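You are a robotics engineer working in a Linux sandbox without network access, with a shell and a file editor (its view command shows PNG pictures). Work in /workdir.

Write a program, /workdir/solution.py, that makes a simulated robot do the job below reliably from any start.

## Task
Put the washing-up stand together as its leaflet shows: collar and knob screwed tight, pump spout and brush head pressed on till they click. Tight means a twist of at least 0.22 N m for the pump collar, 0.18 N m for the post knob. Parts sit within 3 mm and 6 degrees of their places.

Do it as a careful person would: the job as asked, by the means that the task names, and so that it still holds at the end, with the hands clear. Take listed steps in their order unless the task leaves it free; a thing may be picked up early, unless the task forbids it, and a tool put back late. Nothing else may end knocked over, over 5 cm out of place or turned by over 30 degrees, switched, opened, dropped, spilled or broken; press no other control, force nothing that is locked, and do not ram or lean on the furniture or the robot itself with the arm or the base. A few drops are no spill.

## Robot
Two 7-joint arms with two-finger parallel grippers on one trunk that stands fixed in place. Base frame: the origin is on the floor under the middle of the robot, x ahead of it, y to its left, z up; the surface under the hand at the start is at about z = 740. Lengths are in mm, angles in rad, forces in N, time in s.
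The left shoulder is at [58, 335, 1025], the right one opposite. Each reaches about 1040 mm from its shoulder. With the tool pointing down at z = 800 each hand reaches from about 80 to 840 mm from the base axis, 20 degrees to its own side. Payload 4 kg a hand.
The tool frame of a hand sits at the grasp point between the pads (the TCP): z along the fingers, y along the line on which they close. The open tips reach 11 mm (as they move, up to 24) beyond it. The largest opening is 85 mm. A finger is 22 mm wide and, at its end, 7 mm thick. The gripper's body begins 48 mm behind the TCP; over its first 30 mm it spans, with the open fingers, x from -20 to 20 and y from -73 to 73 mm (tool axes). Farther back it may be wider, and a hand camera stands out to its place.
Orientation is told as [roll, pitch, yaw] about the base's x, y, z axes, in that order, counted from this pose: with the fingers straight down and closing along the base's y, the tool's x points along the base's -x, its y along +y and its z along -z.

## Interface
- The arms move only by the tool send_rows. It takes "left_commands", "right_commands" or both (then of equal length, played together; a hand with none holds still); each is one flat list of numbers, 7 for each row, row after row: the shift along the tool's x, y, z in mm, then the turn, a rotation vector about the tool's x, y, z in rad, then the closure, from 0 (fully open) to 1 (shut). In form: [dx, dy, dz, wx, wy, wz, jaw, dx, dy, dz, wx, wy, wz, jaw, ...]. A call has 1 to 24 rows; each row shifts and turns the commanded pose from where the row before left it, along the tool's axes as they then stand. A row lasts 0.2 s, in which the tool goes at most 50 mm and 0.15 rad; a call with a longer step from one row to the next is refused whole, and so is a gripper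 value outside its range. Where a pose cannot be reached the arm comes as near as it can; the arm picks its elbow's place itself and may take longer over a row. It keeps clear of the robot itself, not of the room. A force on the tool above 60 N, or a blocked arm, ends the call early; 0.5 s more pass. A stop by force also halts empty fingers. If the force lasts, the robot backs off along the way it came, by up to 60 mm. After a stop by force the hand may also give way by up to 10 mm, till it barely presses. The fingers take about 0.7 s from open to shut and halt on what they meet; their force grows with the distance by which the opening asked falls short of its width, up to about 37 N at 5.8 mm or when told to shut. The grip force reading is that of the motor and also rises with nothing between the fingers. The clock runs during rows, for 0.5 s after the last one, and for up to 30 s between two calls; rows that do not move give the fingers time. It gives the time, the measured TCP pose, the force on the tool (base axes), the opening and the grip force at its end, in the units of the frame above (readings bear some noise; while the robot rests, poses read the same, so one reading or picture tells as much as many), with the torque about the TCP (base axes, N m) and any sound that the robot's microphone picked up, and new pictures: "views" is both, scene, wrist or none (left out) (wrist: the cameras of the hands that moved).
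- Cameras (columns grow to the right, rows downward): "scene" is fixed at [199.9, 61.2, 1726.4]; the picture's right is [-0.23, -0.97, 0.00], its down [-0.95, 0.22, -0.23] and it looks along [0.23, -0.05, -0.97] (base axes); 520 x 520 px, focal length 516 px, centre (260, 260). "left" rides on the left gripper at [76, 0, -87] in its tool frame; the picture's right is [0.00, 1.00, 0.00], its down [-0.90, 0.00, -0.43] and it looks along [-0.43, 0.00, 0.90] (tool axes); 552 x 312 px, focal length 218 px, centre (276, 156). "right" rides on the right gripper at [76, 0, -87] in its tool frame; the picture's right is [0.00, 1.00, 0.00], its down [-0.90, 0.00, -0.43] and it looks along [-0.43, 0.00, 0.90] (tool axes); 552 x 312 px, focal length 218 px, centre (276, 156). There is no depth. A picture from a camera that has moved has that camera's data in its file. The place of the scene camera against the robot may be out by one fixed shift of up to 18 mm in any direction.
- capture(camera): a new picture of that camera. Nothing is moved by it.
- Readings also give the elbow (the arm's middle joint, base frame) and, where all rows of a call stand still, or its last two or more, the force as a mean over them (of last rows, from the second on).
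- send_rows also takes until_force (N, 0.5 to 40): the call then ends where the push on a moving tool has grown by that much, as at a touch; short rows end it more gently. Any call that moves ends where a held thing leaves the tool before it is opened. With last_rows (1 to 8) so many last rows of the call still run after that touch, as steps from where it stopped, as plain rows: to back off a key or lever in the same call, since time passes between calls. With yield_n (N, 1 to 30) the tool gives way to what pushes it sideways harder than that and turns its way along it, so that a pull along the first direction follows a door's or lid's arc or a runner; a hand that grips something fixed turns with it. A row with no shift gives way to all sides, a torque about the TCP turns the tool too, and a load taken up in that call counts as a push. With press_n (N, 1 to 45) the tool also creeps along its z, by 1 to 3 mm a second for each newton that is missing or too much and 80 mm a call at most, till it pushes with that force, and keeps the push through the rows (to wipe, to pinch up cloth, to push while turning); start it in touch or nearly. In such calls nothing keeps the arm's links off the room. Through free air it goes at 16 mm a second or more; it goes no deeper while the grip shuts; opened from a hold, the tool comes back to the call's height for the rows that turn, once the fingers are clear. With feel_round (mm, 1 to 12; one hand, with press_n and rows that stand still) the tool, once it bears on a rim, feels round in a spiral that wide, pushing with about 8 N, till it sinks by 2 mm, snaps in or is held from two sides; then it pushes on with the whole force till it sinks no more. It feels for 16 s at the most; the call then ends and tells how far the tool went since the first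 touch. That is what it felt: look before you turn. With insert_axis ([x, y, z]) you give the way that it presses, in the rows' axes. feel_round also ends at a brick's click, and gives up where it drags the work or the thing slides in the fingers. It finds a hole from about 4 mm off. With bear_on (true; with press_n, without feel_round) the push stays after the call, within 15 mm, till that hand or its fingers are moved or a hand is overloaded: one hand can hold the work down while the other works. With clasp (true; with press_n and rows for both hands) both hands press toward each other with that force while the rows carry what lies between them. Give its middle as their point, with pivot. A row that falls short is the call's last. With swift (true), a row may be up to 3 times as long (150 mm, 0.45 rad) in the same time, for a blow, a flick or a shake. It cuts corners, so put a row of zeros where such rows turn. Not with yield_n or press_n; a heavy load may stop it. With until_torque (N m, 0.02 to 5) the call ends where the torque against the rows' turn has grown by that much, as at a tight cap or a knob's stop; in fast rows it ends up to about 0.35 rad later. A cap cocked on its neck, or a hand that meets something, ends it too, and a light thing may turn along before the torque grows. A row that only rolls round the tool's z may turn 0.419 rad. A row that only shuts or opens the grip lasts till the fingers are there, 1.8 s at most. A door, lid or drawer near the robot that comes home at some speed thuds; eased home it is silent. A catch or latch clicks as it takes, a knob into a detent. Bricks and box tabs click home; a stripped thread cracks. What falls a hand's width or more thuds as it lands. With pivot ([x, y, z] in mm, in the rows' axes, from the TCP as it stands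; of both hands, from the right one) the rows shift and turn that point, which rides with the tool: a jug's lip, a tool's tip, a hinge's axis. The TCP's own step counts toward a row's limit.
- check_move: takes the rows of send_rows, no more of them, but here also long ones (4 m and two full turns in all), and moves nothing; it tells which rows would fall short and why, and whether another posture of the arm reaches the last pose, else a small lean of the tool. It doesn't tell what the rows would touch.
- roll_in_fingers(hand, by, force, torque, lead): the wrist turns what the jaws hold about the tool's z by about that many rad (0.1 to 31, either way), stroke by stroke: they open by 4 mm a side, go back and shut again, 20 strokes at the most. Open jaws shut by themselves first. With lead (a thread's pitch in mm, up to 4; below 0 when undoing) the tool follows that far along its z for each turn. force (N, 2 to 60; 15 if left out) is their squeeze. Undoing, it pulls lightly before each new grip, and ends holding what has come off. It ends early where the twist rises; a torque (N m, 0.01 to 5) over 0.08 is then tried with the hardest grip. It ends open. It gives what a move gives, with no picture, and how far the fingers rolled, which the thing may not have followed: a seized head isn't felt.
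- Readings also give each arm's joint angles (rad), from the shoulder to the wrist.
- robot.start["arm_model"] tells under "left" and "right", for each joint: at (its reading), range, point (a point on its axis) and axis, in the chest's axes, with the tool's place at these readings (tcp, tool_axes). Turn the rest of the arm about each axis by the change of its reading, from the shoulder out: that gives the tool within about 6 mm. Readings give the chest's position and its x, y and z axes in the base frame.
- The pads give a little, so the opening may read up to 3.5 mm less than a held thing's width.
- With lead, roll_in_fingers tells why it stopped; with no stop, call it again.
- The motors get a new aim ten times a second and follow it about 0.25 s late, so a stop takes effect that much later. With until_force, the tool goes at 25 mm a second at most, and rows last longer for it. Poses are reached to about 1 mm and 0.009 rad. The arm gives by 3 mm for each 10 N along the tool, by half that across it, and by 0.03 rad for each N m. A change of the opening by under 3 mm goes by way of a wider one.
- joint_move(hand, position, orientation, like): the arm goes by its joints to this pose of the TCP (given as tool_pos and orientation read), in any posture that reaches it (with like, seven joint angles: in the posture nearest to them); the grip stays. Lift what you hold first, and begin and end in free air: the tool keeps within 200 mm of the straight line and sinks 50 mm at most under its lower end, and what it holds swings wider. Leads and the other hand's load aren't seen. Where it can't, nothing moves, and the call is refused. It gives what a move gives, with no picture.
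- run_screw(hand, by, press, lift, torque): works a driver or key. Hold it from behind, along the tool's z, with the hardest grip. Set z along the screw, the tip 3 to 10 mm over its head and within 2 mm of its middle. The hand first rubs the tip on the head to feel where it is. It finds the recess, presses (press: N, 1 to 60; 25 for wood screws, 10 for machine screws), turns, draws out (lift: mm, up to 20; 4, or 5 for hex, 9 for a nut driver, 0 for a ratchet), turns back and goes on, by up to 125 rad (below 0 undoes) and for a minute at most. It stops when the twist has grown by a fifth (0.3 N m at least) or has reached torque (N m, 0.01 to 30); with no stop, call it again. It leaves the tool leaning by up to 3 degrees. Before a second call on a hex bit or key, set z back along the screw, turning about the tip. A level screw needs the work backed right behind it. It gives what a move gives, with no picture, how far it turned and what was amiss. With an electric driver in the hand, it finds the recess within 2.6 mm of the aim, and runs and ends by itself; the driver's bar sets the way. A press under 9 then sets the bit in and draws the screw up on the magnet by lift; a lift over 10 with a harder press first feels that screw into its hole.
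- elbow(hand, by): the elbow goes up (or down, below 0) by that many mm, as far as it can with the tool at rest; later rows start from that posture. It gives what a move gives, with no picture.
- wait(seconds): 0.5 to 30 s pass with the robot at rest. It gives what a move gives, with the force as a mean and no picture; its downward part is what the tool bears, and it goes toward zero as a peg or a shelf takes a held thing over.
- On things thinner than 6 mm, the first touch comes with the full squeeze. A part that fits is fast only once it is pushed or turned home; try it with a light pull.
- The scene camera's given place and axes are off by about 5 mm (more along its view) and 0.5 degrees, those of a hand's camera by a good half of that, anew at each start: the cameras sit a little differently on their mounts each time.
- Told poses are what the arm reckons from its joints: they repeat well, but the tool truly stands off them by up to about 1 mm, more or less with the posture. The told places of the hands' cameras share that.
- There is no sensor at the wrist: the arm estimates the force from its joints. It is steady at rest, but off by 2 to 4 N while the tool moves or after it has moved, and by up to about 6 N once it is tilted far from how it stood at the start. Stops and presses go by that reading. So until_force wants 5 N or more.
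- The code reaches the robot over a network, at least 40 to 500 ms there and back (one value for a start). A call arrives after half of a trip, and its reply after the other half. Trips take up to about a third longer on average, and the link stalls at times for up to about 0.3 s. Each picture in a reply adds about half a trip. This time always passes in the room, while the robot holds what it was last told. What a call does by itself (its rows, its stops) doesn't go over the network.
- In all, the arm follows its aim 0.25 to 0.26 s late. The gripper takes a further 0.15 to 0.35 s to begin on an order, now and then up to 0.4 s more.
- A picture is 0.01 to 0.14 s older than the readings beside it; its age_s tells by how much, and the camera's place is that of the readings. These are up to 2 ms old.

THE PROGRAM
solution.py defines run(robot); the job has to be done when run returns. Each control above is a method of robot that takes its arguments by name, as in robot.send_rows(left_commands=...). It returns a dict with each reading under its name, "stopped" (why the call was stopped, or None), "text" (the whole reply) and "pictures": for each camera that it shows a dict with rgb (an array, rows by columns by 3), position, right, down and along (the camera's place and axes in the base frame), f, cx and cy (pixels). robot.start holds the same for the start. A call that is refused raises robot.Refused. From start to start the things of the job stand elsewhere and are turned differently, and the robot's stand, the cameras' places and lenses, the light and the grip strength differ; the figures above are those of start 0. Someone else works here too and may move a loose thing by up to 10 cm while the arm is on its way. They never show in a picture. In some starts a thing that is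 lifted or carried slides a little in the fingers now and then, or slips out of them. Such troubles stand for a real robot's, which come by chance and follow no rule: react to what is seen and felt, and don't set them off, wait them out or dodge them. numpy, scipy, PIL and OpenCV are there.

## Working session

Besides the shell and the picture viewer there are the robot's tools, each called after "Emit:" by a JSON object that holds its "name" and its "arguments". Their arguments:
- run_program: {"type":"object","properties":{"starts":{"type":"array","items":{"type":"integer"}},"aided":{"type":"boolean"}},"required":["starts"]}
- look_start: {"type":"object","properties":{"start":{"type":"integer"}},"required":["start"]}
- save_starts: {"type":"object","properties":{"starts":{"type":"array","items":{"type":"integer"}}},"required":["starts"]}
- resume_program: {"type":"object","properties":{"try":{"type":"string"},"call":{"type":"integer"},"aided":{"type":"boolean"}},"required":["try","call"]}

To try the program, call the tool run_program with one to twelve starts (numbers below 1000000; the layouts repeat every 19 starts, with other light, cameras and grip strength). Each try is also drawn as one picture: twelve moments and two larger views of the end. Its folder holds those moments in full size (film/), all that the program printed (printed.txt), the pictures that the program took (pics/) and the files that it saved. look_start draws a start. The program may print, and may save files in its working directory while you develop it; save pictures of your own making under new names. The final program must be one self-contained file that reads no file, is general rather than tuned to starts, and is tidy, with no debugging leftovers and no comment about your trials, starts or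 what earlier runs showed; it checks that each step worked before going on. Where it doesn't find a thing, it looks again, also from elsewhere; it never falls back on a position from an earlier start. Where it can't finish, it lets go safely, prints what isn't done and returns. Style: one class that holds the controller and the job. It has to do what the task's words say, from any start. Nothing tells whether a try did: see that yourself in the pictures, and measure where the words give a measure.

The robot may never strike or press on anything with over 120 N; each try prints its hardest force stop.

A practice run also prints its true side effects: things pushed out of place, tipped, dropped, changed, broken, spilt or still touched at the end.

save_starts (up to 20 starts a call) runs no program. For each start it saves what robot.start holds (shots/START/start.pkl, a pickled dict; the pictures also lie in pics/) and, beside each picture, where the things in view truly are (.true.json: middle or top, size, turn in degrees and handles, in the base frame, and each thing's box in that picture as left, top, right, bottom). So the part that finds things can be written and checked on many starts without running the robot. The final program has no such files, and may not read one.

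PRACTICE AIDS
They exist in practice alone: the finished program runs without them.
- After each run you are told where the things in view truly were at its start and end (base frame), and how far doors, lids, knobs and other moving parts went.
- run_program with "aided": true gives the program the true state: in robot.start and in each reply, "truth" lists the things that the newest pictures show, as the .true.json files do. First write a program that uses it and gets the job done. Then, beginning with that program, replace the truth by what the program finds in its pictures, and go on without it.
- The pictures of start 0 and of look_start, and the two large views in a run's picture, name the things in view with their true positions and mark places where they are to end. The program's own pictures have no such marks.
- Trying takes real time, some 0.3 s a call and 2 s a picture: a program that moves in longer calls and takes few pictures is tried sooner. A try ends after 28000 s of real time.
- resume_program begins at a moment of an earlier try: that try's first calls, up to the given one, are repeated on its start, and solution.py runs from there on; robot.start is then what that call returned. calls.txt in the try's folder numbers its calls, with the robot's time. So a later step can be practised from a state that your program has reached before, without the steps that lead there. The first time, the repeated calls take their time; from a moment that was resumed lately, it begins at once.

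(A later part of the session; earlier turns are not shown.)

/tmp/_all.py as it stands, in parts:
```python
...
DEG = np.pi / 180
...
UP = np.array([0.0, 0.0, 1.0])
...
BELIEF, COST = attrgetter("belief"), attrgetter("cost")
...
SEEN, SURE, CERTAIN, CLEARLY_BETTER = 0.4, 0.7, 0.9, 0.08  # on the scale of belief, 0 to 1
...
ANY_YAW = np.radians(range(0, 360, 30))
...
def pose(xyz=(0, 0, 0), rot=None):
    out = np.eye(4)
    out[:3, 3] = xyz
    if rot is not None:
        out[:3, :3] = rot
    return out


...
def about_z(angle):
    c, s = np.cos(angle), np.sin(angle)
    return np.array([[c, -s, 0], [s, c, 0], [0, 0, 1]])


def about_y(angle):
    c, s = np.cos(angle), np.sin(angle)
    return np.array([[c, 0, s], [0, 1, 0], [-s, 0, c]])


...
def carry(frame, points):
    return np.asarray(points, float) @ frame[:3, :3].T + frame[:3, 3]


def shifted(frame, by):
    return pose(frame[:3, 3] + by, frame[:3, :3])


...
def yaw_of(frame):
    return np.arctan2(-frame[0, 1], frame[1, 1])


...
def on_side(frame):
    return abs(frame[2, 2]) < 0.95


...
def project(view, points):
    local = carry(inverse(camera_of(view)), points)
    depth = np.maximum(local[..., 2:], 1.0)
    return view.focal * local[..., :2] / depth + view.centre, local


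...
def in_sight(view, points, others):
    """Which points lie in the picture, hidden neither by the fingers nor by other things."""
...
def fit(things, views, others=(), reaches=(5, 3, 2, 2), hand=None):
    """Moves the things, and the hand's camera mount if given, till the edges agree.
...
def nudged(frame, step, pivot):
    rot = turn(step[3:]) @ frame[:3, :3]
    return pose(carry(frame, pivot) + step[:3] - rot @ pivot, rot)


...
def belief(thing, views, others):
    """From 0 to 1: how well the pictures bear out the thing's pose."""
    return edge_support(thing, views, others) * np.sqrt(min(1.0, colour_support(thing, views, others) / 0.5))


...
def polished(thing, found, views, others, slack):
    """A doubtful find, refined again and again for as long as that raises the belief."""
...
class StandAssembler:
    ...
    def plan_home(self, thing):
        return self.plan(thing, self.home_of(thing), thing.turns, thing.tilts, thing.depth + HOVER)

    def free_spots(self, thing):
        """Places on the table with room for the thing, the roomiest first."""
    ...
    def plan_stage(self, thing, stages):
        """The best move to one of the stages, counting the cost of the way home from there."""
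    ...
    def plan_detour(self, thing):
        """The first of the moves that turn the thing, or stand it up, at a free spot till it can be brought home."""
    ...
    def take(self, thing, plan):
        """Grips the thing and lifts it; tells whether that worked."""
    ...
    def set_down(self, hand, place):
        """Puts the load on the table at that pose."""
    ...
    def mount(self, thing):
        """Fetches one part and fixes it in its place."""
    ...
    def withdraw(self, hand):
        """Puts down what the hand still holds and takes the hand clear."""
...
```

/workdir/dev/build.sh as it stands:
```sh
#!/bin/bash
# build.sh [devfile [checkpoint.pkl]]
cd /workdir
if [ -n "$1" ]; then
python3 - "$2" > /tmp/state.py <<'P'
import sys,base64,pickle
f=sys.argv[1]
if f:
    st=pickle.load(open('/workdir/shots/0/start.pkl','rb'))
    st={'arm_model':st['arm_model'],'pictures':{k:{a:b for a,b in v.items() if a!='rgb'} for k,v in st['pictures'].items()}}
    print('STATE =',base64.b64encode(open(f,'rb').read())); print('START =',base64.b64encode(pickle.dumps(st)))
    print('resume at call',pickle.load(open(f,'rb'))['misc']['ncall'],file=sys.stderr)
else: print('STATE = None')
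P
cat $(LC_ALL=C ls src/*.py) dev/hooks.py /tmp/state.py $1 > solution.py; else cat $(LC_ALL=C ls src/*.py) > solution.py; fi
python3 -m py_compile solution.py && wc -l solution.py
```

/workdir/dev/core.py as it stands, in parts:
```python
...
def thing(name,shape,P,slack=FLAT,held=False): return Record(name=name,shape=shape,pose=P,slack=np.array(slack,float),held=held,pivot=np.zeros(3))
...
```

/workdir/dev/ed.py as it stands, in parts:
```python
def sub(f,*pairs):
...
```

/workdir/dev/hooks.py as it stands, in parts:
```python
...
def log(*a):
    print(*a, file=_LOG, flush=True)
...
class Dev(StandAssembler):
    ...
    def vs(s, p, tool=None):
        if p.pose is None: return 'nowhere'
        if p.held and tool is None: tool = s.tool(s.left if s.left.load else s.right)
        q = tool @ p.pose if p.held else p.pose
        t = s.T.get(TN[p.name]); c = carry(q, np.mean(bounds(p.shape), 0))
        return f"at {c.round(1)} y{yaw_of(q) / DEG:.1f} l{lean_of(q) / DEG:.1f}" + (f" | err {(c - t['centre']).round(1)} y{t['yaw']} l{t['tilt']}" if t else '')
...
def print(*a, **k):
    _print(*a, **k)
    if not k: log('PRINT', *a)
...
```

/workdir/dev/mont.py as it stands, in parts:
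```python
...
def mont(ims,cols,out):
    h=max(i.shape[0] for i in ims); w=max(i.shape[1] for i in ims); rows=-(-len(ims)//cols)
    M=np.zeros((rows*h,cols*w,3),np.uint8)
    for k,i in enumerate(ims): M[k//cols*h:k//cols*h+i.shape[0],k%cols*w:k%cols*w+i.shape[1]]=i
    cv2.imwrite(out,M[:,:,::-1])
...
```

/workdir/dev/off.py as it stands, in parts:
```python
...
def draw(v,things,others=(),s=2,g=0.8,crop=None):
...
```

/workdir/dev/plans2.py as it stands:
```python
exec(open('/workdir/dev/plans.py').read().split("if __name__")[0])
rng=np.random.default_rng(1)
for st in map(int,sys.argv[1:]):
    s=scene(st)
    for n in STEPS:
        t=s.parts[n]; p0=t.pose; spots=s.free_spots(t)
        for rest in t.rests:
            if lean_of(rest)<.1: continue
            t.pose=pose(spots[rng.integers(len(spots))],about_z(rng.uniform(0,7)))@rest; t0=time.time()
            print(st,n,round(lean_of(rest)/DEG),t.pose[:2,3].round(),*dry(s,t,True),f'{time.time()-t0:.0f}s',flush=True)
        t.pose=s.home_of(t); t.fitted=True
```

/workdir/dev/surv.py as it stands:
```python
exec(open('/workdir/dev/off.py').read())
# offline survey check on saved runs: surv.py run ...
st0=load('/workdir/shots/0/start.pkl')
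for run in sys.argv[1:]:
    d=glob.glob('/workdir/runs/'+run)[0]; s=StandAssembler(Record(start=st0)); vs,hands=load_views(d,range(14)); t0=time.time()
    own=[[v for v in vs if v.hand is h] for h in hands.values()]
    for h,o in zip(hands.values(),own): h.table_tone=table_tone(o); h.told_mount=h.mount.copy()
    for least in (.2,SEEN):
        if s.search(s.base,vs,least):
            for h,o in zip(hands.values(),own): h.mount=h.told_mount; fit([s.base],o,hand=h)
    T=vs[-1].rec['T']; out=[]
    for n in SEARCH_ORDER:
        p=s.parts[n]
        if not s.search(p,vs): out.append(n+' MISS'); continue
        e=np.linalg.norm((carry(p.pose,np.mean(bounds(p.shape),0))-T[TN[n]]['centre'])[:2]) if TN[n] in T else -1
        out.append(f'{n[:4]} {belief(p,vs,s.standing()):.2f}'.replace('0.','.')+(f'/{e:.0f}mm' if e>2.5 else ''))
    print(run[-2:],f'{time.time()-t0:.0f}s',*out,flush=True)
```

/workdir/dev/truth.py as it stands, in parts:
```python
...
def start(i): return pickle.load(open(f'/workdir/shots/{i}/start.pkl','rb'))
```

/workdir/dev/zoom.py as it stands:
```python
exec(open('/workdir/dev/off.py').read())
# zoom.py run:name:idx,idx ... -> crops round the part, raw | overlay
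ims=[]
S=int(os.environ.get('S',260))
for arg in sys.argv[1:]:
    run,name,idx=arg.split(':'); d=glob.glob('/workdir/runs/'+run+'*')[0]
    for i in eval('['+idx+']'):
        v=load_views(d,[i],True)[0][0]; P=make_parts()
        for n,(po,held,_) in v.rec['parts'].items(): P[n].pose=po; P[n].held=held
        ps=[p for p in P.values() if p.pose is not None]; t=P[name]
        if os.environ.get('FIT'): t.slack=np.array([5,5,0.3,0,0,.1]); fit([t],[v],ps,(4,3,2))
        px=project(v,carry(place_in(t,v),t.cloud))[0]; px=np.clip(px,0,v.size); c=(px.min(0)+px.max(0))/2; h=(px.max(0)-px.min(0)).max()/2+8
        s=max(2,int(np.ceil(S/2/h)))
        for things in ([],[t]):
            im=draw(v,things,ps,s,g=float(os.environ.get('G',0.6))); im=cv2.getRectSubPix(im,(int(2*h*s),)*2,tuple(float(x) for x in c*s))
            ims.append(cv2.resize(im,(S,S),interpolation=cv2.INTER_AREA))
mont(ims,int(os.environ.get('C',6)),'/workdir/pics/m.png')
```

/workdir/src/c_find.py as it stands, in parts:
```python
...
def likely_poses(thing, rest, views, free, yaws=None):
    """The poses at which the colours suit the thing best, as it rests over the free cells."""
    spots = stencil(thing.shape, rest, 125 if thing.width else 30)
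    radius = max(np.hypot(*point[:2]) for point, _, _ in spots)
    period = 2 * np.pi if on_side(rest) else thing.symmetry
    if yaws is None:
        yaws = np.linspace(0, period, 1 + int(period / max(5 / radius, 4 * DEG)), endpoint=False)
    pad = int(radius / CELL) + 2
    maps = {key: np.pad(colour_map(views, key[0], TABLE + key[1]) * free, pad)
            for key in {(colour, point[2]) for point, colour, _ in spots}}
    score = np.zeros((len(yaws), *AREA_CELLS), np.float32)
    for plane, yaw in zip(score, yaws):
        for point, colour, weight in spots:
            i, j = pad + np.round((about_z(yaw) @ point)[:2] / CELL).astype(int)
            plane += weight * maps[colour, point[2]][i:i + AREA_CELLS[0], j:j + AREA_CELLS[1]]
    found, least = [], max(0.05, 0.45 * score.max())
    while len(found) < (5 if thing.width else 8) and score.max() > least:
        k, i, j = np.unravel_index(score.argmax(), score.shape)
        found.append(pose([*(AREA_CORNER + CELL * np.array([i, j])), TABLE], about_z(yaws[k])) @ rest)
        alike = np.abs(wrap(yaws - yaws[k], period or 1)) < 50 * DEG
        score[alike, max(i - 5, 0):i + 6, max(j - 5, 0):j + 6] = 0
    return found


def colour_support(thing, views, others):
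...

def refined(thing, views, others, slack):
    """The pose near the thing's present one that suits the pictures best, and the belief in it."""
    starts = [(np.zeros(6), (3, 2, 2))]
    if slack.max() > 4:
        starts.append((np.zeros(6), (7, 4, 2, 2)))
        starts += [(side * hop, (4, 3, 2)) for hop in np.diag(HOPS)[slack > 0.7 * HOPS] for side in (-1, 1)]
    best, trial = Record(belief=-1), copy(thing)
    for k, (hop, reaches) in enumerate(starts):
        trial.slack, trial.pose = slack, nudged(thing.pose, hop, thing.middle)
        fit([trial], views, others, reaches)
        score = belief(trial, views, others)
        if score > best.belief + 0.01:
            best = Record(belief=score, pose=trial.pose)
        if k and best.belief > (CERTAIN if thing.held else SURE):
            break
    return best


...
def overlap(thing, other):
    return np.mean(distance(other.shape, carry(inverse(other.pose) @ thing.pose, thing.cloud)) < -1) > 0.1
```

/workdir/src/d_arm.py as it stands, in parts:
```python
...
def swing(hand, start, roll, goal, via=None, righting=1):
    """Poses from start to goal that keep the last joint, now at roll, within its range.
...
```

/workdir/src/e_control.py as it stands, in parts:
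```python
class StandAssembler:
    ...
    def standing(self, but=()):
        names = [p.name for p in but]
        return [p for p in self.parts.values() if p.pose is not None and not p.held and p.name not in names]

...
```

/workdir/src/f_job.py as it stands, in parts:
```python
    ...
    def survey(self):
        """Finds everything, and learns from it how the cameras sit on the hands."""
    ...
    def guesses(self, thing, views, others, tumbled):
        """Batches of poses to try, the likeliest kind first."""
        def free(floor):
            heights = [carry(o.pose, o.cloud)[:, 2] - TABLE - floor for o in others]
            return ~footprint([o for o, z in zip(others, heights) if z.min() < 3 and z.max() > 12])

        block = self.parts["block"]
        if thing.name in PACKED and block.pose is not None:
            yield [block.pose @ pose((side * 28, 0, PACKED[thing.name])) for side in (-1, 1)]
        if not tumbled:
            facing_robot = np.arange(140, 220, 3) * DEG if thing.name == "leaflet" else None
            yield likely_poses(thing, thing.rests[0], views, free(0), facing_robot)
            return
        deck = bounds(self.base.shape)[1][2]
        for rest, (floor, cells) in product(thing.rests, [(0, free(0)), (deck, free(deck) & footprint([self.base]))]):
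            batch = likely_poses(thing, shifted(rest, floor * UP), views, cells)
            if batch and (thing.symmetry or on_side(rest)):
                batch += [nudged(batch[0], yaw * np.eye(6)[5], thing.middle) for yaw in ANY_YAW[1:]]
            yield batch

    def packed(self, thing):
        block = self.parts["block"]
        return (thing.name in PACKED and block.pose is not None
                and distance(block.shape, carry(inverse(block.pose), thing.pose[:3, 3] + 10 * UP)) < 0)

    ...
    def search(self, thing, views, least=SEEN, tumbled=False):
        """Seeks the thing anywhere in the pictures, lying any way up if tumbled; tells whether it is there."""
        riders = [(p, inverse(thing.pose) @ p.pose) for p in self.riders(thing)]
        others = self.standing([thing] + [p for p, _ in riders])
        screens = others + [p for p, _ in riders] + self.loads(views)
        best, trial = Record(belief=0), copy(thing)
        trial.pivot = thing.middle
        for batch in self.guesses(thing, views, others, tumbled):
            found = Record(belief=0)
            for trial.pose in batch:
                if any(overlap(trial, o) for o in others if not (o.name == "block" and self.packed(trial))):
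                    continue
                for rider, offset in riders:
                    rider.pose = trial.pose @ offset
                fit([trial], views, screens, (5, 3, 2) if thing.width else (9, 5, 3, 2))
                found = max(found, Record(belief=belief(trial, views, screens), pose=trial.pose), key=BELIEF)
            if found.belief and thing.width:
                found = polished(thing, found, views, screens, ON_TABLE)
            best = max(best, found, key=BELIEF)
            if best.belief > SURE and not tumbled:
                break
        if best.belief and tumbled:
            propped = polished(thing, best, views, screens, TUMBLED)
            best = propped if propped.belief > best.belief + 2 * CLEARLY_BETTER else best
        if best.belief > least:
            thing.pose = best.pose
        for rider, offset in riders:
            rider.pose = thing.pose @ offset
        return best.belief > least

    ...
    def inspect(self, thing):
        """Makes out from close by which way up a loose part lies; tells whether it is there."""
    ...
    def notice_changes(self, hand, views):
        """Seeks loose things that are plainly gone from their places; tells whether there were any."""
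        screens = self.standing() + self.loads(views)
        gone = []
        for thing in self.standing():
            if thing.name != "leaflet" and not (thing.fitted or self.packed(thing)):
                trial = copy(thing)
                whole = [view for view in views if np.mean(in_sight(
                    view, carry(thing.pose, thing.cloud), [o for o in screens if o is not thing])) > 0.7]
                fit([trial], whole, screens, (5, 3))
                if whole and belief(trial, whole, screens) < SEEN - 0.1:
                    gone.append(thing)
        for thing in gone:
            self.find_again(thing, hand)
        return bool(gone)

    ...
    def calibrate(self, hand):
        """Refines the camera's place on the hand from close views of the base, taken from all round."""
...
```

```bash
cd /workdir && ls runs/011_start22/v*.pkl | wc -l; cat > /tmp/t3.py <<'P'
import sys
sys.argv=['','011_start22']; exec(open('/workdir/dev/surv.py').read())
ims=[]
def crops(t,n=6):
    k=0
    for v in vs:
        w=carry(t.pose,t.cloud)
        if in_sight(v,w,s.standing([t])).mean()<.3 or k==n: continue
        px=project(v,w)[0]; c=(px.min(0)+px.max(0))/2; h=(px.max(0)-px.min(0)).max()/2+12; k+=1
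        ims.append(cv2.resize(cv2.getRectSubPix(draw(v,[t],s.standing(),4),(int(8*h),)*2,tuple(float(x) for x in c*4)),(200,200)))
    for _ in range(n-k): ims.append(np.zeros((200,200,3),np.uint8))
t=s.parts['insert']; print(t.pose, T['pump insert'], s.parts['post'].pose[:3,3]); crops(t)
for g in next(s.guesses(t,vs,[],False)):
    t.pose=g; fit([t],vs,s.standing(),(5,3,2)); print(t.pose[:3,3],belief(t,vs,s.standing()))
sys.argv=['','011_start20']; exec(open('/workdir/dev/surv.py').read())
t=s.parts['flask']; print(t.pose[:3,3],yaw_of(t.pose)/DEG,T['soap flask']); crops(t)
print([(g[:2,3],round(yaw_of(g)/DEG)) for g in next(s.guesses(t,vs,[],False))])
mont(ims,6,'/workdir/pics/m.png')
P
python3 /tmp/t3.py
```

```text
14
22 31s bloc .82 leaf .71/26mm post .84 flas .73 hand .89 pot .77 head .85 grid .83 bar .85 spou .77 knob .74 inse .69/275mm coll .83
[[  0.03   0.98   0.21 883.78]
 [ -0.14   0.21  -0.97  57.49]
 [ -0.99  -0.     0.14 743.05]
 [  0.     0.     0.     1.  ]] {'name': 'pump insert', 'centre': [655.0, -129.0, 798.0], 'size': [28.0, 28.0, 108.0], 'yaw': -70.0, 'tilt': 0, 'foot_top_z': [744.0, 852.0]} [ 674.18 -179.48  770.  ]
[ 673.01 -175.21  744.  ] 0.16937014401563388
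[ 654.39 -128.    744.  ] 0.6860698644340374
20 29s bloc .88 leaf .71/26mm post .88 flas .45/9mm hand .90 pot .83 head .69 grid .93 bar .90 spou .78 knob .86 inse .84 coll .85
[615.29 305.07 740.  ] 53.6648901599046 {'name': 'soap flask', 'centre': [622.0, 311.0, 787.0], 'size': [52.0, 52.0, 94.0], 'yaw': 6.0, 'tilt': 0, 'foot_top_z': [740.0, 834.0]}
[(array([612., 311.]), 51), (array([615., 329.]), 51), (array([ 429., -139.]), 58), (array([618., 293.]), 77), (array([636., 317.]), 6)]
```

View /workdir/pics/m.png

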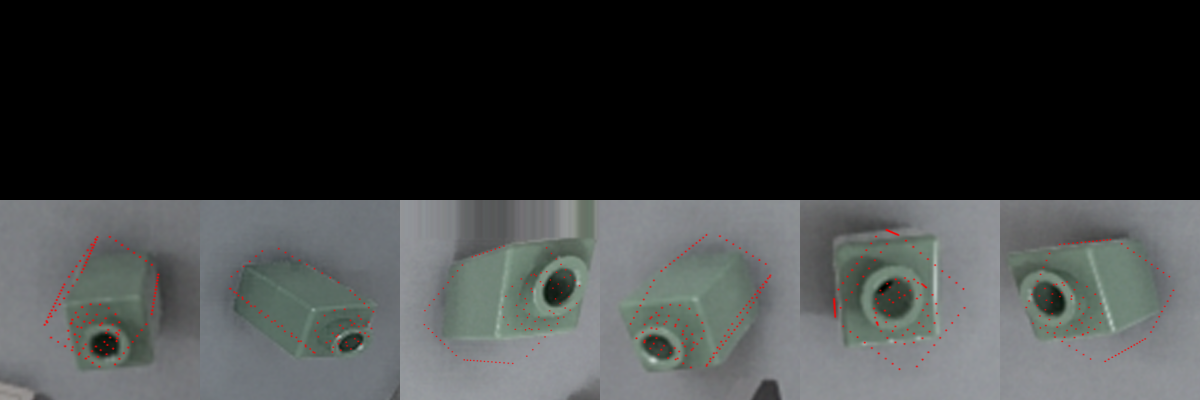

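```bash
cd /workdir && python3 - <<'P'
exec(open('dev/ed.py').read())
sub('src/c_find.py',
('''        score[alike, max(i - 5, 0):i + 6, max(j - 5, 0):j + 6] = 0
    return found
''','''        score[alike, max(i - 5, 0):i + 6, max(j - 5, 0):j + 6] = 0
    spins = ANY_YAW[(ANY_YAW > 0) & (ANY_YAW < period - 0.1)] if thing.width else ()
    return found + [nudged(first, spin * np.eye(6)[5], thing.middle) for first in found[:1] for spin in spins]
'''),
('''def refined(''','''def share_in_sight(thing, view, others):
    return np.mean(in_sight(view, carry(thing.pose, thing.cloud), [o for o in others if o.name != thing.name]))


def refined('''))
sub('src/f_job.py',
(('            batch = likely_poses(','    def packed'),'''            yield likely_poses(thing, shifted(rest, floor * UP), views, cells)

'''),
('''                if any(overlap(trial, o) for o in others if not (o.name == "block" and self.packed(trial))):
                    continue
''','''                if (any(overlap(trial, o) for o in others if not (o.name == "block" and self.packed(trial)))
                        or all(share_in_sight(trial, view, others) < 0.25 for view in views)):
                    continue
'''),
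('(5, 3, 2) if thing.width else','(7, 4, 2) if thing.width else'),
('''            best = max(best, found, key=BELIEF)
            if best.belief > SURE and not tumbled:
''','''            best = max(best, found, key=BELIEF)
            if best.belief > SEEN + CLEARLY_BETTER and not tumbled:
'''),
('''                whole = [view for view in views if np.mean(in_sight(
                    view, carry(thing.pose, thing.cloud), [o for o in screens if o is not thing])) > 0.7]
''','''                whole = [view for view in views if share_in_sight(thing, view, screens) > 0.7]
'''))
P
export OMP_NUM_THREADS=1; (python3 dev/surv.py 019_start{41,45,46} 011_start{19,20,22,23,24,25,26,27,28} ) > /tmp/a.txt 2>&1 & python3 dev/surv.py 019_start{51,52,56} 012_start{29,30,31,32,33,34,35,36,37} > /tmp/b.txt 2>&1; wait; cat /tmp/a.txt /tmp/b.txt | sed 's#/2[4-9]mm##' | python3 -c "
import sys,re
for l in sys.stdin:
    print(l[:6],*[m[0] for m in re.finditer(r'\w+ (MISS|\.[0-6]\d\S*|\.\d\d/\S+)',l)], end=' | ')"
```

```text
41 32s | 45 38s | 46 31s leaf .67 | 19 31s | 20 33s | 22 42s inse .68 | 23 34s | 24 38s | 25 51s | 26 51s leaf .65 | 27 34s leaf .62 | 28 35s | 51 38s leaf .62 flas .69 spou .75/3mm | 52 30s head .70/3mm | 56 40s | 29 31s | 30 37s | 31 40s | 32 46s leaf .65 | 33 37s | 34 39s | 35 41s | 36 35s | 37 42s leaf .68 | 
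```

```bash
cd /workdir
cat > dev/x_flip.py <<'P'
JOBS = {277: ['collar'], 362: ['knob'], 384: ['head'], 417: ['pot'], 244: ['grid'], 368: ['flask'], 405: ['handle', 'post']}
def flip(s, t, lean, spin=0):
    rot = about_y(lean * DEG) @ about_z(spin * DEG); rest = pose(-np.append(rot[:2] @ t.middle, (t.cloud @ rot[2]).min()), rot)
    for _ in range(3):
        s.burdens.clear()
        ways = [pose(rot=about_z(y)) @ rest for y in ANY_YAW]
        stages = [Record(goal=pose(p), turns=tt, cost=0) for p in s.free_spots(t)[:3] for tt in ([w @ t.turns for w in ways[2:5] + ways[8:11]] if on_side(rest) else [ways])]
        p = s.plan_stage(t, stages)
        if s.take(t, p): s.set_down(p.hand, p.goal @ p.turned); break
    log('FLIPPED', t.name, lean, s.vs(t)); keep = t.pose
    s.inspect(t); t.pose = keep
def run(robot):
    s = Dev(robot); y = robot.start['left_tool_pos'][1]
    try:
        s.survey()
        for h in (s.right, s.left): s.calibrate(h)
        for n in JOBS[min(JOBS, key=lambda k: abs(k - y))]:
            t = s.parts[n]
            for lean in {'handle': [93], 'post': [90]}.get(n, [90, 180]): flip(s, t, lean)
            if n == 'grid':
                flip(s, t, 90); flip(s, t, 0); continue
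            if t.on == 'base': s.mount(t); continue
            for _ in range(5):
                s.burdens.clear()
                if s.plan_home(t): break
                p = s.plan_detour(t)
                if s.take(t, p): s.set_down(p.hand, p.goal @ p.turned)
            s.inspect(t)
    except Exception: log(traceback.format_exc()); print('EXC')
    for h in (s.left, s.right): s.withdraw(h)
P
dev/build.sh dev/x_flip.py
```

```text
1650 solution.py
```

Emit:
{"name": "run_program", "arguments": {"starts": [38,41,44,46,49,51,56], "aided": true}}

```text
start 38: the program ran to its end; ended at 202 s after 87 calls; force stops 0; side effects: none; picture: runs/021_start38/film.png
truly, at the start (base frame, mm): stand base middle [516.0, 54.0, 753.0], turned -90.0 degrees; soap flask middle [506.0, 309.0, 787.0], turned 169.0 degrees; pump insert middle [516.0, -165.0, 798.0], turned -91.0 degrees; sponge grid middle [385.0, 175.0, 748.0], turned -154.0 degrees; brush pot middle [626.0, -131.0, 761.0], turned 124.0 degrees; brush handle middle [644.0, -211.0, 801.0], turned -10.0 degrees; square post middle [515.0, -221.0, 867.0], turned -91.0 degrees; cloth bar middle [411.0, -69.0, 753.0], turned -97.0 degrees; pump collar middle [622.0, 328.0, 748.0], turned -6.0 degrees; pump spout middle [391.0, 299.0, 752.0], turned 85.0 degrees; brush head middle [337.0, -44.0, 758.0], turned 32.0 degrees; post knob middle [661.0, -44.0, 749.0], turned -98.0 degrees; packing block middle [516.0, -193.0, 775.0], turned -91.0 degrees
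truly, at the end (base frame, mm): stand base middle [516.0, 54.0, 753.0], turned -90.0 degrees; soap flask middle [506.0, 309.0, 787.0], turned 169.0 degrees; pump insert middle [516.0, -165.0, 798.0], turned -91.0 degrees; sponge grid middle [385.0, 175.0, 748.0], turned -154.0 degrees; brush handle middle [644.0, -211.0, 801.0], turned -10.0 degrees; square post middle [515.0, -221.0, 867.0], turned -91.0 degrees; cloth bar middle [411.0, -69.0, 753.0], turned -97.0 degrees; pump collar middle [644.0, 264.0, 748.0], turned 4.0 degrees; pump spout middle [391.0, 299.0, 752.0], turned 85.0 degrees; brush head middle [337.0, -44.0, 758.0], turned 32.0 degrees
EXC

start 41: the program ran to its end; ended at 424 s after 184 calls; force stops 0; side effects: none; picture: runs/021_start41/film.png
truly, at the start (base frame, mm): stand base middle [512.0, 57.0, 753.0], turned -92.0 degrees; soap flask middle [635.0, 155.0, 787.0], turned 19.0 degrees; pump insert middle [655.0, -129.0, 798.0], turned -70.0 degrees; sponge grid middle [453.0, 330.0, 748.0], turned -78.0 degrees; brush pot middle [527.0, -323.0, 761.0], turned -57.0 degrees; brush handle middle [374.0, -255.0, 801.0], turned -25.0 degrees; square post middle [674.0, -181.0, 867.0], turned -70.0 degrees; cloth bar middle [378.0, 99.0, 753.0], turned -112.0 degrees; pump collar middle [620.0, -33.0, 748.0], turned -62.0 degrees; pump spout middle [576.0, 305.0, 752.0], turned -137.0 degrees; brush head middle [445.0, -178.0, 758.0], turned 57.0 degrees; post knob middle [363.0, 263.0, 749.0], turned -24.0 degrees; packing block middle [665.0, -155.0, 775.0], turned -70.0 degrees; link piece middle [645.0, -295.0, 747.0], turned -90.0 degrees; power block middle [715.0, -297.0, 751.0], turned -90.0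 degrees; link piece middle [785.0, -300.0, 747.0], turned -90.0 degrees
truly, at the end (base frame, mm): stand base middle [512.0, 57.0, 753.0], turned -92.0 degrees; soap flask middle [635.0, 155.0, 787.0], turned 19.0 degrees; pump insert middle [655.0, -129.0, 798.0], turned -70.0 degrees; sponge grid middle [453.0, 330.0, 748.0], turned -78.0 degrees; brush pot middle [527.0, -323.0, 761.0], turned -57.0 degrees; brush handle middle [374.0, -255.0, 801.0], turned -25.0 degrees; square post middle [674.0, -181.0, 867.0], turned -70.0 degrees; cloth bar middle [378.0, 99.0, 753.0], turned -112.0 degrees; pump collar middle [620.0, -33.0, 748.0], turned -62.0 degrees; pump spout middle [576.0, 305.0, 752.0], turned -137.0 degrees; brush head middle [445.0, -178.0, 758.0], turned 57.0 degrees; post knob middle [369.0, -100.0, 754.0], turned -30.0 degrees
EXC

start 44: the program ran to its end; ended at 498 s after 202 calls; force stops 0; side effects: none; picture: runs/021_start44/film.png
truly, at the start (base frame, mm): stand base middle [431.0, 43.0, 753.0], turned -92.0 degrees; soap flask middle [553.0, 339.0, 787.0], turned 87.0 degrees; pump insert middle [524.0, -129.0, 750.0], turned -60.0 degrees; sponge grid middle [395.0, 342.0, 748.0], turned 151.0 degrees; brush pot middle [342.0, -203.0, 761.0], turned -71.0 degrees; brush handle middle [554.0, 97.0, 801.0], turned 77.0 degrees; square post middle [474.0, -237.0, 867.0], turned -101.0 degrees; cloth bar middle [262.0, -192.0, 753.0], turned 95.0 degrees; pump collar middle [315.0, 136.0, 748.0], turned 171.0 degrees; pump spout middle [346.0, 218.0, 752.0], turned -6.0 degrees; brush head middle [301.0, 52.0, 758.0], turned 30.0 degrees; post knob middle [432.0, 249.0, 749.0], turned -172.0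 degrees; packing block middle [479.0, -210.0, 775.0], turned -101.0 degrees; link piece middle [545.0, -295.0, 747.0], turned -90.0 degrees; stand leaflet middle [715.0, 41.0, 873.0], turned -93.0 degrees; power block middle [615.0, -297.0, 751.0], turned -90.0 degrees
truly, at the end (base frame, mm): stand base middle [431.0, 43.0, 753.0], turned -92.0 degrees; soap flask middle [553.0, 339.0, 787.0], turned 87.0 degrees; pump insert middle [524.0, -129.0, 750.0], turned -60.0 degrees; sponge grid middle [395.0, 342.0, 748.0], turned 151.0 degrees; brush pot middle [342.0, -203.0, 761.0], turned -71.0 degrees; brush handle middle [554.0, 97.0, 801.0], turned 77.0 degrees; square post middle [474.0, -237.0, 867.0], turned -101.0 degrees; cloth bar middle [262.0, -192.0, 753.0], turned 95.0 degrees; pump collar middle [315.0, 136.0, 748.0], turned 171.0 degrees; pump spout middle [346.0, 218.0, 752.0], turned -6.0 degrees; brush head middle [282.0, 38.0, 761.0], turned -149.0 degrees; post knob middle [432.0, 249.0, 749.0], turned -172.0 degrees; packing block middle [479.0, -210.0, 775.0], turned -101.0 degrees; stand leaflet middle [715.0, 41.0, 873.0], turned -93.0 degrees
EXC

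start 46: the program ran to its end; ended at 251 s after 113 calls; force stops 0; side effects: none; picture: runs/021_start46/film.png
truly, at the start (base frame, mm): stand base middle [422.0, 124.0, 753.0], turned -91.0 degrees; soap flask middle [548.0, 79.0, 787.0], turned 131.0 degrees; pump insert middle [563.0, -98.0, 798.0], turned -87.0 degrees; sponge grid middle [300.0, 340.0, 748.0], turned -132.0 degrees; brush pot middle [278.0, 120.0, 761.0], turned -34.0 degrees; brush handle middle [370.0, -141.0, 801.0], turned 107.0 degrees; square post middle [565.0, -154.0, 867.0], turned -87.0 degrees; cloth bar middle [280.0, -94.0, 753.0], turned 62.0 degrees; pump collar middle [561.0, 253.0, 748.0], turned 172.0 degrees; pump spout middle [550.0, 314.0, 752.0], turned -106.0 degrees; brush head middle [443.0, -194.0, 758.0], turned 104.0 degrees; post knob middle [271.0, 227.0, 749.0], turned 104.0 degrees; packing block middle [564.0, -126.0, 775.0], turned -87.0 degrees; link piece middle [545.0, -245.0, 747.0], turned -90.0 degrees; power block middle [615.0, -247.0, 751.0], turned -90.0 degrees; stand leaflet middle [732.0, 78.0, 873.0], turned -98.0 degrees
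truly, at the end (base frame, mm): stand base middle [422.0, 124.0, 753.0], turned -91.0 degrees; soap flask middle [548.0, 79.0, 787.0], turned 131.0 degrees; pump insert middle [563.0, -98.0, 798.0], turned -87.0 degrees; sponge grid middle [300.0, 340.0, 748.0], turned -132.0 degrees; brush pot middle [457.0, -88.0, 763.0], turned 0.0 degrees; brush handle middle [370.0, -141.0, 801.0], turned 107.0 degrees; square post middle [565.0, -154.0, 867.0], turned -87.0 degrees; cloth bar middle [280.0, -94.0, 753.0], turned 62.0 degrees; pump collar middle [561.0, 253.0, 748.0], turned 172.0 degrees; pump spout middle [550.0, 314.0, 752.0], turned -106.0 degrees; brush head middle [443.0, -194.0, 758.0], turned 104.0 degrees; post knob middle [271.0, 227.0, 749.0], turned 104.0 degrees
EXC

start 49: the program ran to its end; ended at 389 s after 163 calls; force stops 0; side effects: none; picture: runs/021_start49/film.png
truly, at the start (base frame, mm): stand base middle [610.0, 74.0, 753.0], turned -90.0 degrees; soap flask middle [501.0, 262.0, 787.0], turned -14.0 degrees; pump insert middle [610.0, -125.0, 798.0], turned -112.0 degrees; sponge grid middle [363.0, 31.0, 748.0], turned -45.0 degrees; brush pot middle [451.0, -54.0, 761.0], turned 90.0 degrees; brush handle middle [337.0, -138.0, 801.0], turned -87.0 degrees; square post middle [589.0, -177.0, 867.0], turned -112.0 degrees; cloth bar middle [502.0, 76.0, 753.0], turned -104.0 degrees; pump collar middle [406.0, 335.0, 748.0], turned 134.0 degrees; pump spout middle [381.0, 206.0, 752.0], turned -153.0 degrees; brush head middle [409.0, -141.0, 758.0], turned -52.0 degrees; post knob middle [515.0, -64.0, 749.0], turned 15.0 degrees; packing block middle [599.0, -151.0, 775.0], turned -112.0 degrees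; link piece middle [645.0, -295.0, 747.0], turned -90.0 degrees
truly, at the end (base frame, mm): stand base middle [610.0, 74.0, 753.0], turned -90.0 degrees; soap flask middle [501.0, 262.0, 787.0], turned -14.0 degrees; pump insert middle [610.0, -125.0, 798.0], turned -112.0 degrees; sponge grid middle [384.0, 83.0, 748.0], turned 120.0 degrees; brush pot middle [451.0, -54.0, 761.0], turned 90.0 degrees; brush handle middle [337.0, -138.0, 801.0], turned -87.0 degrees; square post middle [589.0, -177.0, 867.0], turned -112.0 degrees; cloth bar middle [502.0, 76.0, 753.0], turned -104.0 degrees; pump collar middle [406.0, 335.0, 748.0], turned 134.0 degrees; pump spout middle [381.0, 206.0, 752.0], turned -153.0 degrees; brush head middle [409.0, -141.0, 758.0], turned -52.0 degrees; post knob middle [515.0, -64.0, 749.0], turned 15.0 degrees
EXC

start 51: the program ran to its end; ended at 1231 s after 519 calls; force stops 0; side effects: none; picture: runs/021_start51/film.png
truly, at the start (base frame, mm): stand base middle [566.0, 133.0, 753.0], turned -86.0 degrees; soap flask middle [567.0, 349.0, 787.0], turned -1.0 degrees; pump insert middle [482.0, -32.0, 750.0], turned -105.0 degrees; sponge grid middle [301.0, 252.0, 748.0], turned 83.0 degrees; brush pot middle [445.0, -107.0, 761.0], turned 149.0 degrees; brush handle middle [452.0, -176.0, 801.0], turned -144.0 degrees; square post middle [549.0, -131.0, 867.0], turned -95.0 degrees; cloth bar middle [334.0, 33.0, 753.0], turned -120.0 degrees; pump collar middle [387.0, 180.0, 748.0], turned -167.0 degrees; pump spout middle [464.0, 486.0, 752.0], turned -34.0 degrees; brush head middle [299.0, -85.0, 758.0], turned -4.0 degrees; post knob middle [311.0, 345.0, 749.0], turned -179.0 degrees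; packing block middle [551.0, -103.0, 775.0], turned -95.0 degrees; link piece middle [595.0, -195.0, 747.0], turned -90.0 degrees; power block middle [665.0, -197.0, 751.0], turned -90.0 degrees
truly, at the end (base frame, mm): stand base middle [566.0, 133.0, 753.0], turned -86.0 degrees; soap flask middle [426.0, 330.0, 787.0], turned 30.0 degrees; pump insert middle [482.0, -32.0, 750.0], turned -105.0 degrees; sponge grid middle [301.0, 252.0, 748.0], turned 83.0 degrees; brush pot middle [445.0, -107.0, 761.0], turned 149.0 degrees; brush handle middle [452.0, -176.0, 801.0], turned -144.0 degrees; square post middle [549.0, -131.0, 867.0], turned -95.0 degrees; cloth bar middle [334.0, 33.0, 753.0], turned -120.0 degrees; pump collar middle [387.0, 180.0, 748.0], turned -167.0 degrees; pump spout middle [464.0, 486.0, 752.0], turned -34.0 degrees; brush head middle [299.0, -85.0, 758.0], turned -4.0 degrees; post knob middle [311.0, 345.0, 749.0], turned -179.0 degrees
EXC

start 56: the program ran to its end; ended at 363 s after 151 calls; force stops 0; side effects: none; picture: runs/021_start56/film.png
truly, at the start (base frame, mm): stand base middle [429.0, 60.0, 753.0], turned -93.0 degrees; soap flask middle [551.0, 77.0, 787.0], turned 122.0 degrees; pump insert middle [528.0, -130.0, 750.0], turned 176.0 degrees; sponge grid middle [332.0, 267.0, 748.0], turned -21.0 degrees; brush pot middle [321.0, -275.0, 761.0], turned 157.0 degrees; brush handle middle [604.0, -238.0, 801.0], turned -108.0 degrees; square post middle [461.0, -262.0, 867.0], turned -80.0 degrees; cloth bar middle [325.0, -8.0, 753.0], turned -83.0 degrees; pump collar middle [288.0, 156.0, 748.0], turned -39.0 degrees; pump spout middle [538.0, 340.0, 752.0], turned 124.0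 degrees; brush head middle [356.0, -155.0, 758.0], turned 124.0 degrees; post knob middle [371.0, 343.0, 749.0], turned 156.0 degrees; packing block middle [455.0, -234.0, 775.0], turned -80.0 degrees; stand leaflet middle [706.0, 31.0, 873.0], turned -88.0 degrees; link piece middle [545.0, -295.0, 747.0], turned -90.0 degrees; power block middle [615.0, -297.0, 751.0], turned -90.0 degrees
truly, at the end (base frame, mm): stand base middle [429.0, 60.0, 753.0], turned -93.0 degrees; soap flask middle [551.0, 77.0, 787.0], turned 122.0 degrees; pump insert middle [528.0, -130.0, 750.0], turned 176.0 degrees; sponge grid middle [332.0, 267.0, 748.0], turned -21.0 degrees; brush pot middle [321.0, -275.0, 761.0], turned 157.0 degrees; brush handle middle [456.0, 271.0, 801.0], turned -11.0 degrees; square post middle [461.0, -262.0, 867.0], turned -80.0 degrees; cloth bar middle [325.0, -8.0, 753.0], turned -83.0 degrees; pump collar middle [288.0, 156.0, 748.0], turned -39.0 degrees; pump spout middle [538.0, 340.0, 752.0], turned 124.0 degrees; brush head middle [356.0, -155.0, 758.0], turned 124.0 degrees; post knob middle [371.0, 343.0, 749.0], turned 156.0 degrees
EXC
```

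```bash
cd /workdir; for s in 38 41 44 46 49 56; do echo "== $s"; sed -n '/^calib left/,$p' runs/021_start$s/log.txt | grep -E '^(take|TAKE|FLIP|search|FIND|[A-Za-z]*Error)|stopped|heard' | grep -v TOUCH | cut -c1-200 | tr -s ' ' | head -14; done
```

```text
== 38
take collar left 42.4 tilt 40 spare 24 to [ 354. -205. 740.]
LookupError: collar
== 41
take knob left 43.7 tilt 40 spare 24 to [ 369. -100. 740.]
FLIPPED knob 90 at [ 369. -100. 753.] y60.0 l90.0 | err [0. 0. 0.] y-30.0 l90
search knob True 2s [26, 27, 28] 0@-0:0.42 90@-0:0.81 180@-0:0.44 90@-0:0.81 0.81 at [ 369. -100. 753.] y-120.3 l90.0 | err [-0. -0. 0.] y-30.0 l90
take knob left 61.2 tilt 140 spare 24 to [366. 251. 740.]
FLIPPED knob 180 at [366. 251. 749.5] y180.0 l180.0 | err [-1. 0. -0.5] y13.0 l180
search knob True 5s [33, 34, 35] 0@-0:0.50 0@26:0.28 90@-0:0.48 90@26:0.43 180@-0:0.79 180@26:0.31 180@-0:0.79 0.79 at [366.8 250.6 749.5] y-7.5 l180.0 | err [-0.2 -0.4 -0.5] y13.0 l180
take knob left 110.6 tilt 140 spare 24 to [ 369. -100. 740.]
take knob left 48.9 tilt 40 spare 24 to [366. 251. 740.]
RuntimeError: the left hand does not get there
 #184 424s joint_move l position=[422.7, 369.6, 1249.1] orientation=[0.002, -0.004, 3.138] like=[-0.09726225145622248, 0.2, 0.0, 1.028, 0.0, -1.986, 3.03] | 417.9 361.8 1257.0 | -1.8 0.8 179.5 F 2 0 
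== 44
take head left 43.9 tilt 40 spare 24 to [282. -34. 740.]
FLIPPED head 90 at [282. -34. 761.2] y-120.0 l90.0 | err [ 0. -1. 0.2] y151.0 l89
search head True 17s [26, 27, 28] 0@-0:0.38 0@26:0.14 90@0:0.79 90@26:0.21 180@-0:0.36 180@26:0.21 90@0:0.79 0.79 at [282.1 -32.4 761.2] y-120.6 l90.0 | err [0.1 0.6 0.2] y151.0 l89
take head left 61.3 tilt 130 spare 24 to [282. 38. 740.]
FLIPPED head 180 at [282. 38. 758.1] y-0.0 l180.0 | err [-1. 0. 0.1] y138.0 l180
search head True 8s [33, 34, 35] 0@-0:0.74 0@26:0.20 90@0:0.38 90@26:0.19 180@-0:0.56 180@26:0.16 0@-0:0.74 0.74 at [282.9 37.6 758.1] y-5.4 l0.0 | err [-0.1 -0.4 0.1] y138.0 l180
take head right 107.9 tilt 130 spare 24 to [282. 38. 740.]
take head right 46.7 tilt 40 spare 24 to [282. -34. 740.]
RuntimeError: the right hand does not get there
== 46
take pot right 43.5 tilt 40 spare 24 to [453. -88. 740.]
FLIPPED pot 90 at [453. -88. 762.8] y90.0 l90.0 | err [-4. 0. -0.2] y0.0 l90
search pot True 7s [26, 27, 28] 0@-0:0.30 90@-0:0.73 90@26:0.10 180@-0:0.44 180@26:0.07 90@-0:0.73 0.73 at [457.5 -88. 762.8] y91.1 l90.0 | err [ 0.5 0. -0.2] y0.0 l90
AttributeError: 'NoneType' object has no attribute 'hand'
== 49
take grid right 42.2 tilt 40 spare 24 to [ 468. -268. 740.]
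FLIPPED grid 90 at [ 468. -268. 775.8] y-120.0 l90.0 | err [-1. 0. -0.1] y61.0 l90
search grid True 18s [26, 27, 28] 0@-0:0.31 90@-0:0.80 90@-0:0.41 90@-0:0.80 0.8 at [ 468.5 -267.8 775.9] y-120.0 l90.0 | err [-0.5 0.2 -0.1] y61.0 l90
take grid right 65.5 tilt 130 spare 24 to [384. 83. 740.]
FLIPPED grid 180 at [384. 83. 748.] y120.0 l180.0 | err [0. 0. 0.] y120.0 l180
search grid True 24s [33, 34, 35] 0@-0:0.90 90@-0:0.20 90@-0:0.23 0@-0:0.90 0.9 at [384. 83.6 748. ] y120.4 l0.0 | err [-0. 0.6 0. ] y120.0 l180
take grid right 57.7 tilt 130 spare 24 to [ 468. -268. 740.]
RuntimeError: the right hand does not get there
== 56
take handle right 44.4 tilt 50 spare 24 to [456. 272. 740.]
FLIPPED handle 93 at [456. 272. 753.1] y-93.0 l93.0 | err [-1. 0. 0.1] y178.0 l93
search handle True 7s [26, 27, 28] 0@-0:0.24 93@-0:0.88 93@-0:0.88 0.88 at [456.7 271.6 753.1] y-89.5 l93.0 | err [-0.3 -0.4 0.1] y178.0 l93
take handle left 49.5 tilt 50 spare 24 to [456. 272. 740.]
search handle True 8s [33, 34, 35] 0@-0:0.84 93@-0:0.25 0@-0:0.84 0.84 at [455.7 271.4 800.6] y0.7 l0.0 | err [-0.3 0.4 -0.4] y-11.0 l0
AttributeError: 'NoneType' object has no attribute 'hand'
```

```bash
cd /workdir && b() { cut -c1-${1:-230} | tr -s ' '; }; echo == 38; grep -A12 '^held collar' runs/021_start38/log.txt | grep -v '^  view' | b | head -8; for s in 41 44 49; do echo == $s; grep -B8 '^Traceback' runs/021_start$s/log.txt | b 260 | head -5; done; echo == 51; grep -E 'joint_move' runs/021_start51/log.txt | b 330;  grep -E '^(take|TAKE|FLIP|FIND|measure flask|[A-Za-z]*Error)|leant' runs/021_start51/log.txt | b 190 | head -24
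```

```text
== 38
== 41
 #174 401s l 2r | 398.4 -164.1 940.7 | 0.1 50.2 143.5 F 0 -1 0 Tz 0.03 g 51.2 j3 0.9 el 85
 #175 402s elbow l by=100 | 398.5 -163.7 940.2 | 0.0 50.3 143.4 F 0 -1 0 Tz 0.05 g 51.2 j3 0.9 el 84 left hand out of reach, approached as far as the arm can: row 1
 #176 404s l 22r | 396.8 -155.8 940.4 | 0.1 50.2 146.6 F 2 -1 0 Tz -0.1 g 51.2 j3 0.9 el 81 left hand out of reach, approached as far as the arm can: row 3 (row 3: the arm would meet the robot's body; short by 7.0 mm and 0.052 rad)
 #177 405s l 2r | 397.0 -155.6 970.8 | 0.1 50.2 147.1 F 0 -2 -1 Tz 0.17 g 51.2 j3 1.0 el 105
 #178 406s elbow l by=100 | 397.2 -155.2 970.4 | 0.1 50.2 147.1 F 0 -2 -1 Tz 0.14 g 51.2 j3 1.0 el 104 left hand out of reach, approached as far as the arm can: row 1
== 44
 #183 477s r 2r | 308.9 48.2 937.1 | -0.2 49.1 143.2 F 0 -1 -2 Tz -0.3 g 66.1 j3 -0.5 el 60
 #184 478s elbow r by=100 | 309.0 48.0 936.6 | -0.2 49.2 143.2 F 0 -1 -2 Tz -0.26 g 66.1 j3 -0.5 el 60 right hand out of reach, approached as far as the arm can: row 1
 #185 480s r 13r | 318.5 124.1 911.7 | 0.0 49.5 129.0 F 2 0 -2 Tz -0.47 g 66.1 j3 -0.9 el 83 right hand out of reach, approached as far as the arm can: row 7 (row 7: the arm would meet the other arm; short by 16.0 mm and 0.035 rad)
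 #186 481s r 2r | 318.4 123.9 911.5 | 0.0 49.5 129.0 F 2 0 -2 Tz -0.47 g 66.1 j3 -0.9 el 83 right hand out of reach, approached as far as the arm can: row 1 (row 1: the arm would meet the other arm; short by 15.0 mm and 0.0 rad)
 #187 482s elbow r by=100 | 318.6 123.6 911.2 | 0.1 49.5 128.9 F 1 0 -1 Tz -0.23 g 66.1 j3 -1.0 el 83 right hand out of reach, approached as far as the arm can: row 1
== 49
 #153 368s l 24r | 418.3 368.8 1251.2 | -0.2 -0.1 -179.7 F -1 0 -1 Tz 0.03 g 85.3 j3 0.8 el 298
 #154 373s r 18r | 335.4 -160.3 1012.9 | 0.0 25.9 178.0 F 0 -1 2 Tz 0.24 g 72.9 j3 -1.1 el -275
 #155 380s r 17r | 300.1 125.5 862.4 | -0.2 46.4 130.5 F 1 -1 -1 Tz 0.23 g 72.9 j3 0.2 el 34 right hand out of reach, approached as far as the arm can: row 14 (row 14: the arm would meet the other arm; short by 17.0 mm and 0.07 rad)
 #156 381s r 2r | 300.7 125.1 893.0 | -0.2 46.2 130.6 F 0 -2 -2 Tz 0.3 g 72.9 j3 0.0 el 19
 #157 382s r 6r | 300.5 124.9 892.6 | -0.2 46.4 130.6 F 0 -2 -2 Tz 0.34 g 72.9 j3 0.0 el 20 right hand out of reach, approached as far as the arm can: row 2 (row 2: the arm would meet the other arm; short by 15.0 mm and 0.035 rad)
== 51
 #6 27s joint_move l position=[429.9, 210.3, 1045.1] orientation=[0.002, -0.002, -1.571] like=[0.31229850099334944, 0.2, 0.0, 1.656, 0.0, 1.314, -2.054] | 429.8 209.8 1045.2 | 0.2 0.3 -90.2 F 0 -1 -1 Tz 0.02 g 85.2 j3 -0.1 el 313
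take flask right 44.3 tilt 50 spare 24 to [ 342. -199. 740.]
measure flask True [22, 23] 0.71[-0.2 -2.9 -0.4] at [567.5 347.9 786.6] y88.7 l0.0 | err [ 0.5 -1.1 -0.4] y-1.0 l0
measure flask* True [24] 0.67[-0.1 -0.4 -0. ] at [567.1 347.8 786.5] y88.6 l0.1 | err [ 0.1 -1.2 -0.5] y-2.0 l0
measure flask* True [25] 0.52[-0.3 0.1 -0. ] 0.78[-0.5 0.2 1.6] at [ 341.8 -197.7 784.4] y-89.7 l86.3 | err [-0.2 -0.7 -0.6] y-180.0 l87
FLIPPED flask 90 at [ 342. -199. 765.6] y-90.0 l90.0 | err [ 0. 0. -0.4] y180.0 l90
take flask left 59.1 tilt 130 spare 24 to [426. 329. 740.]
measure flask True [29, 30] 0.84[ 0.8 1.5 -0.2] 0.85[1.2 1.5 0.1] at [ 343.2 -197.5 765.5] y-89.4 l90.0 | err [ 1.2 1.5 -0.5] y180.0 l90
TAKE FAILED flask
take flask left 59.2 tilt 130 spare 24 to [426. 329. 740.]
measure flask True [32, 33] 0.84[ 0.3 0. -0.1] 0.84[0.2 0. 0. ] at [ 343.3 -197.5 765.4] y-89.8 l90.0 | err [ 1.3 1.5 -0.6] y-180.0 l90
TAKE FAILED flask
take flask left 59.1 tilt 130 spare 24 to [426. 329. 740.]
measure flask True [35, 36] 0.81[ 0.1 0.2 -0. ] 0.81[0.1 0.3 0. ] at [ 343.5 -197.2 765.3] y-89.6 l90.0 | err [ 1.5 1.8 -0.7] y-180.0 l90
TAKE FAILED flask
FLIPPED flask 180 at [ 343.5 -197.2 765.3] y-89.6 l90.0 | err [ 1.5 1.8 -0.7] y-180.0 l90
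take flask right 47.0 tilt 50 spare 24 to [426. 329. 740.]
measure flask True [41, 42] 0.72[-1.4 -1.6 0.4] 0.73[-1.4 -1.6 0.5] at [ 342.4 -198.8 765.7] y-89.2 l90.0 | err [ 0.4 0.2 -0.3] y-180.0 l90
measure flask* True [43] 0.68[-0.6 0.2 -0. ] at [ 342.2 -198.4 766.1] y-89.4 l90.0 | err [-0.8 0.6 0.1] y-180.0 l90
measure flask* True [44] 0.69[-0. -0.4 -0. ] 0.71[ 0.5 -0.2 -1.3] at [427.1 329.6 808.7] y119.8 l0.1 | err [ 0.1 -0.4 -1.3] y30.0 l0
take flask left 2.7 tilt 0 spare 24 to [549. 218. 752.]
FIND AGAIN collar at [388.1 180.6 748. ] y-5.4 l0.0 | err [ 1.1 0.6 -0. ] y-167.0 l0
TAKE FAILED flask
take flask left 2.7 tilt 0 spare 24 to [549. 218. 752.]
FIND AGAIN collar at [388.1 180.8 748. ] y-3.2 l0.0 | err [ 1.1 0.8 -0. ] y-167.0 l0
```

```bash
cd /workdir && grep -B6 -m1 '^TAKE FAILED' runs/021_start51/log.txt | cut -c1-200 | tr -s ' '; S=190 C=8 python3 dev/zoom.py 021_start41:knob:26,27,28,33 021_start44:head:26,27,28,33 021_start46:pot:26,27,28 021_start49:grid:33 021_start38:collar:22,23 021_start49:grid:26,28
```

```text
measure flask True [29, 30] 0.84[ 0.8 1.5 -0.2] 0.85[1.2 1.5 0.1] at [ 343.2 -197.5 765.5] y-89.4 l90.0 | err [ 1.2 1.5 -0.5] y180.0 l90
 #123 319s l 17r until_force=9 | 343.1 -183.2 767.0 | -0.3 40.4 90.4 F -1 0 0 Tz 0.25 g 76.3 j3 -0.0 el 102
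 #124 321s l 1r | 343.3 -182.9 767.5 | -0.2 40.4 90.5 F -2 1 2 Tz 0.36 g 60.1 j3 -0.0 el 103
 view 31 left
 #127 324s l 1r | 343.1 -182.9 767.5 | -0.2 40.4 90.5 F -1 0 0 Tz 0.1 g 76.0 j3 -0.0 el 103
 #128 327s l 8r | 343.0 -133.6 826.8 | -0.1 40.0 90.6 F -2 0 1 Tz 0.3 g 76.0 j3 -0.1 el 169
TAKE FAILED flask
```

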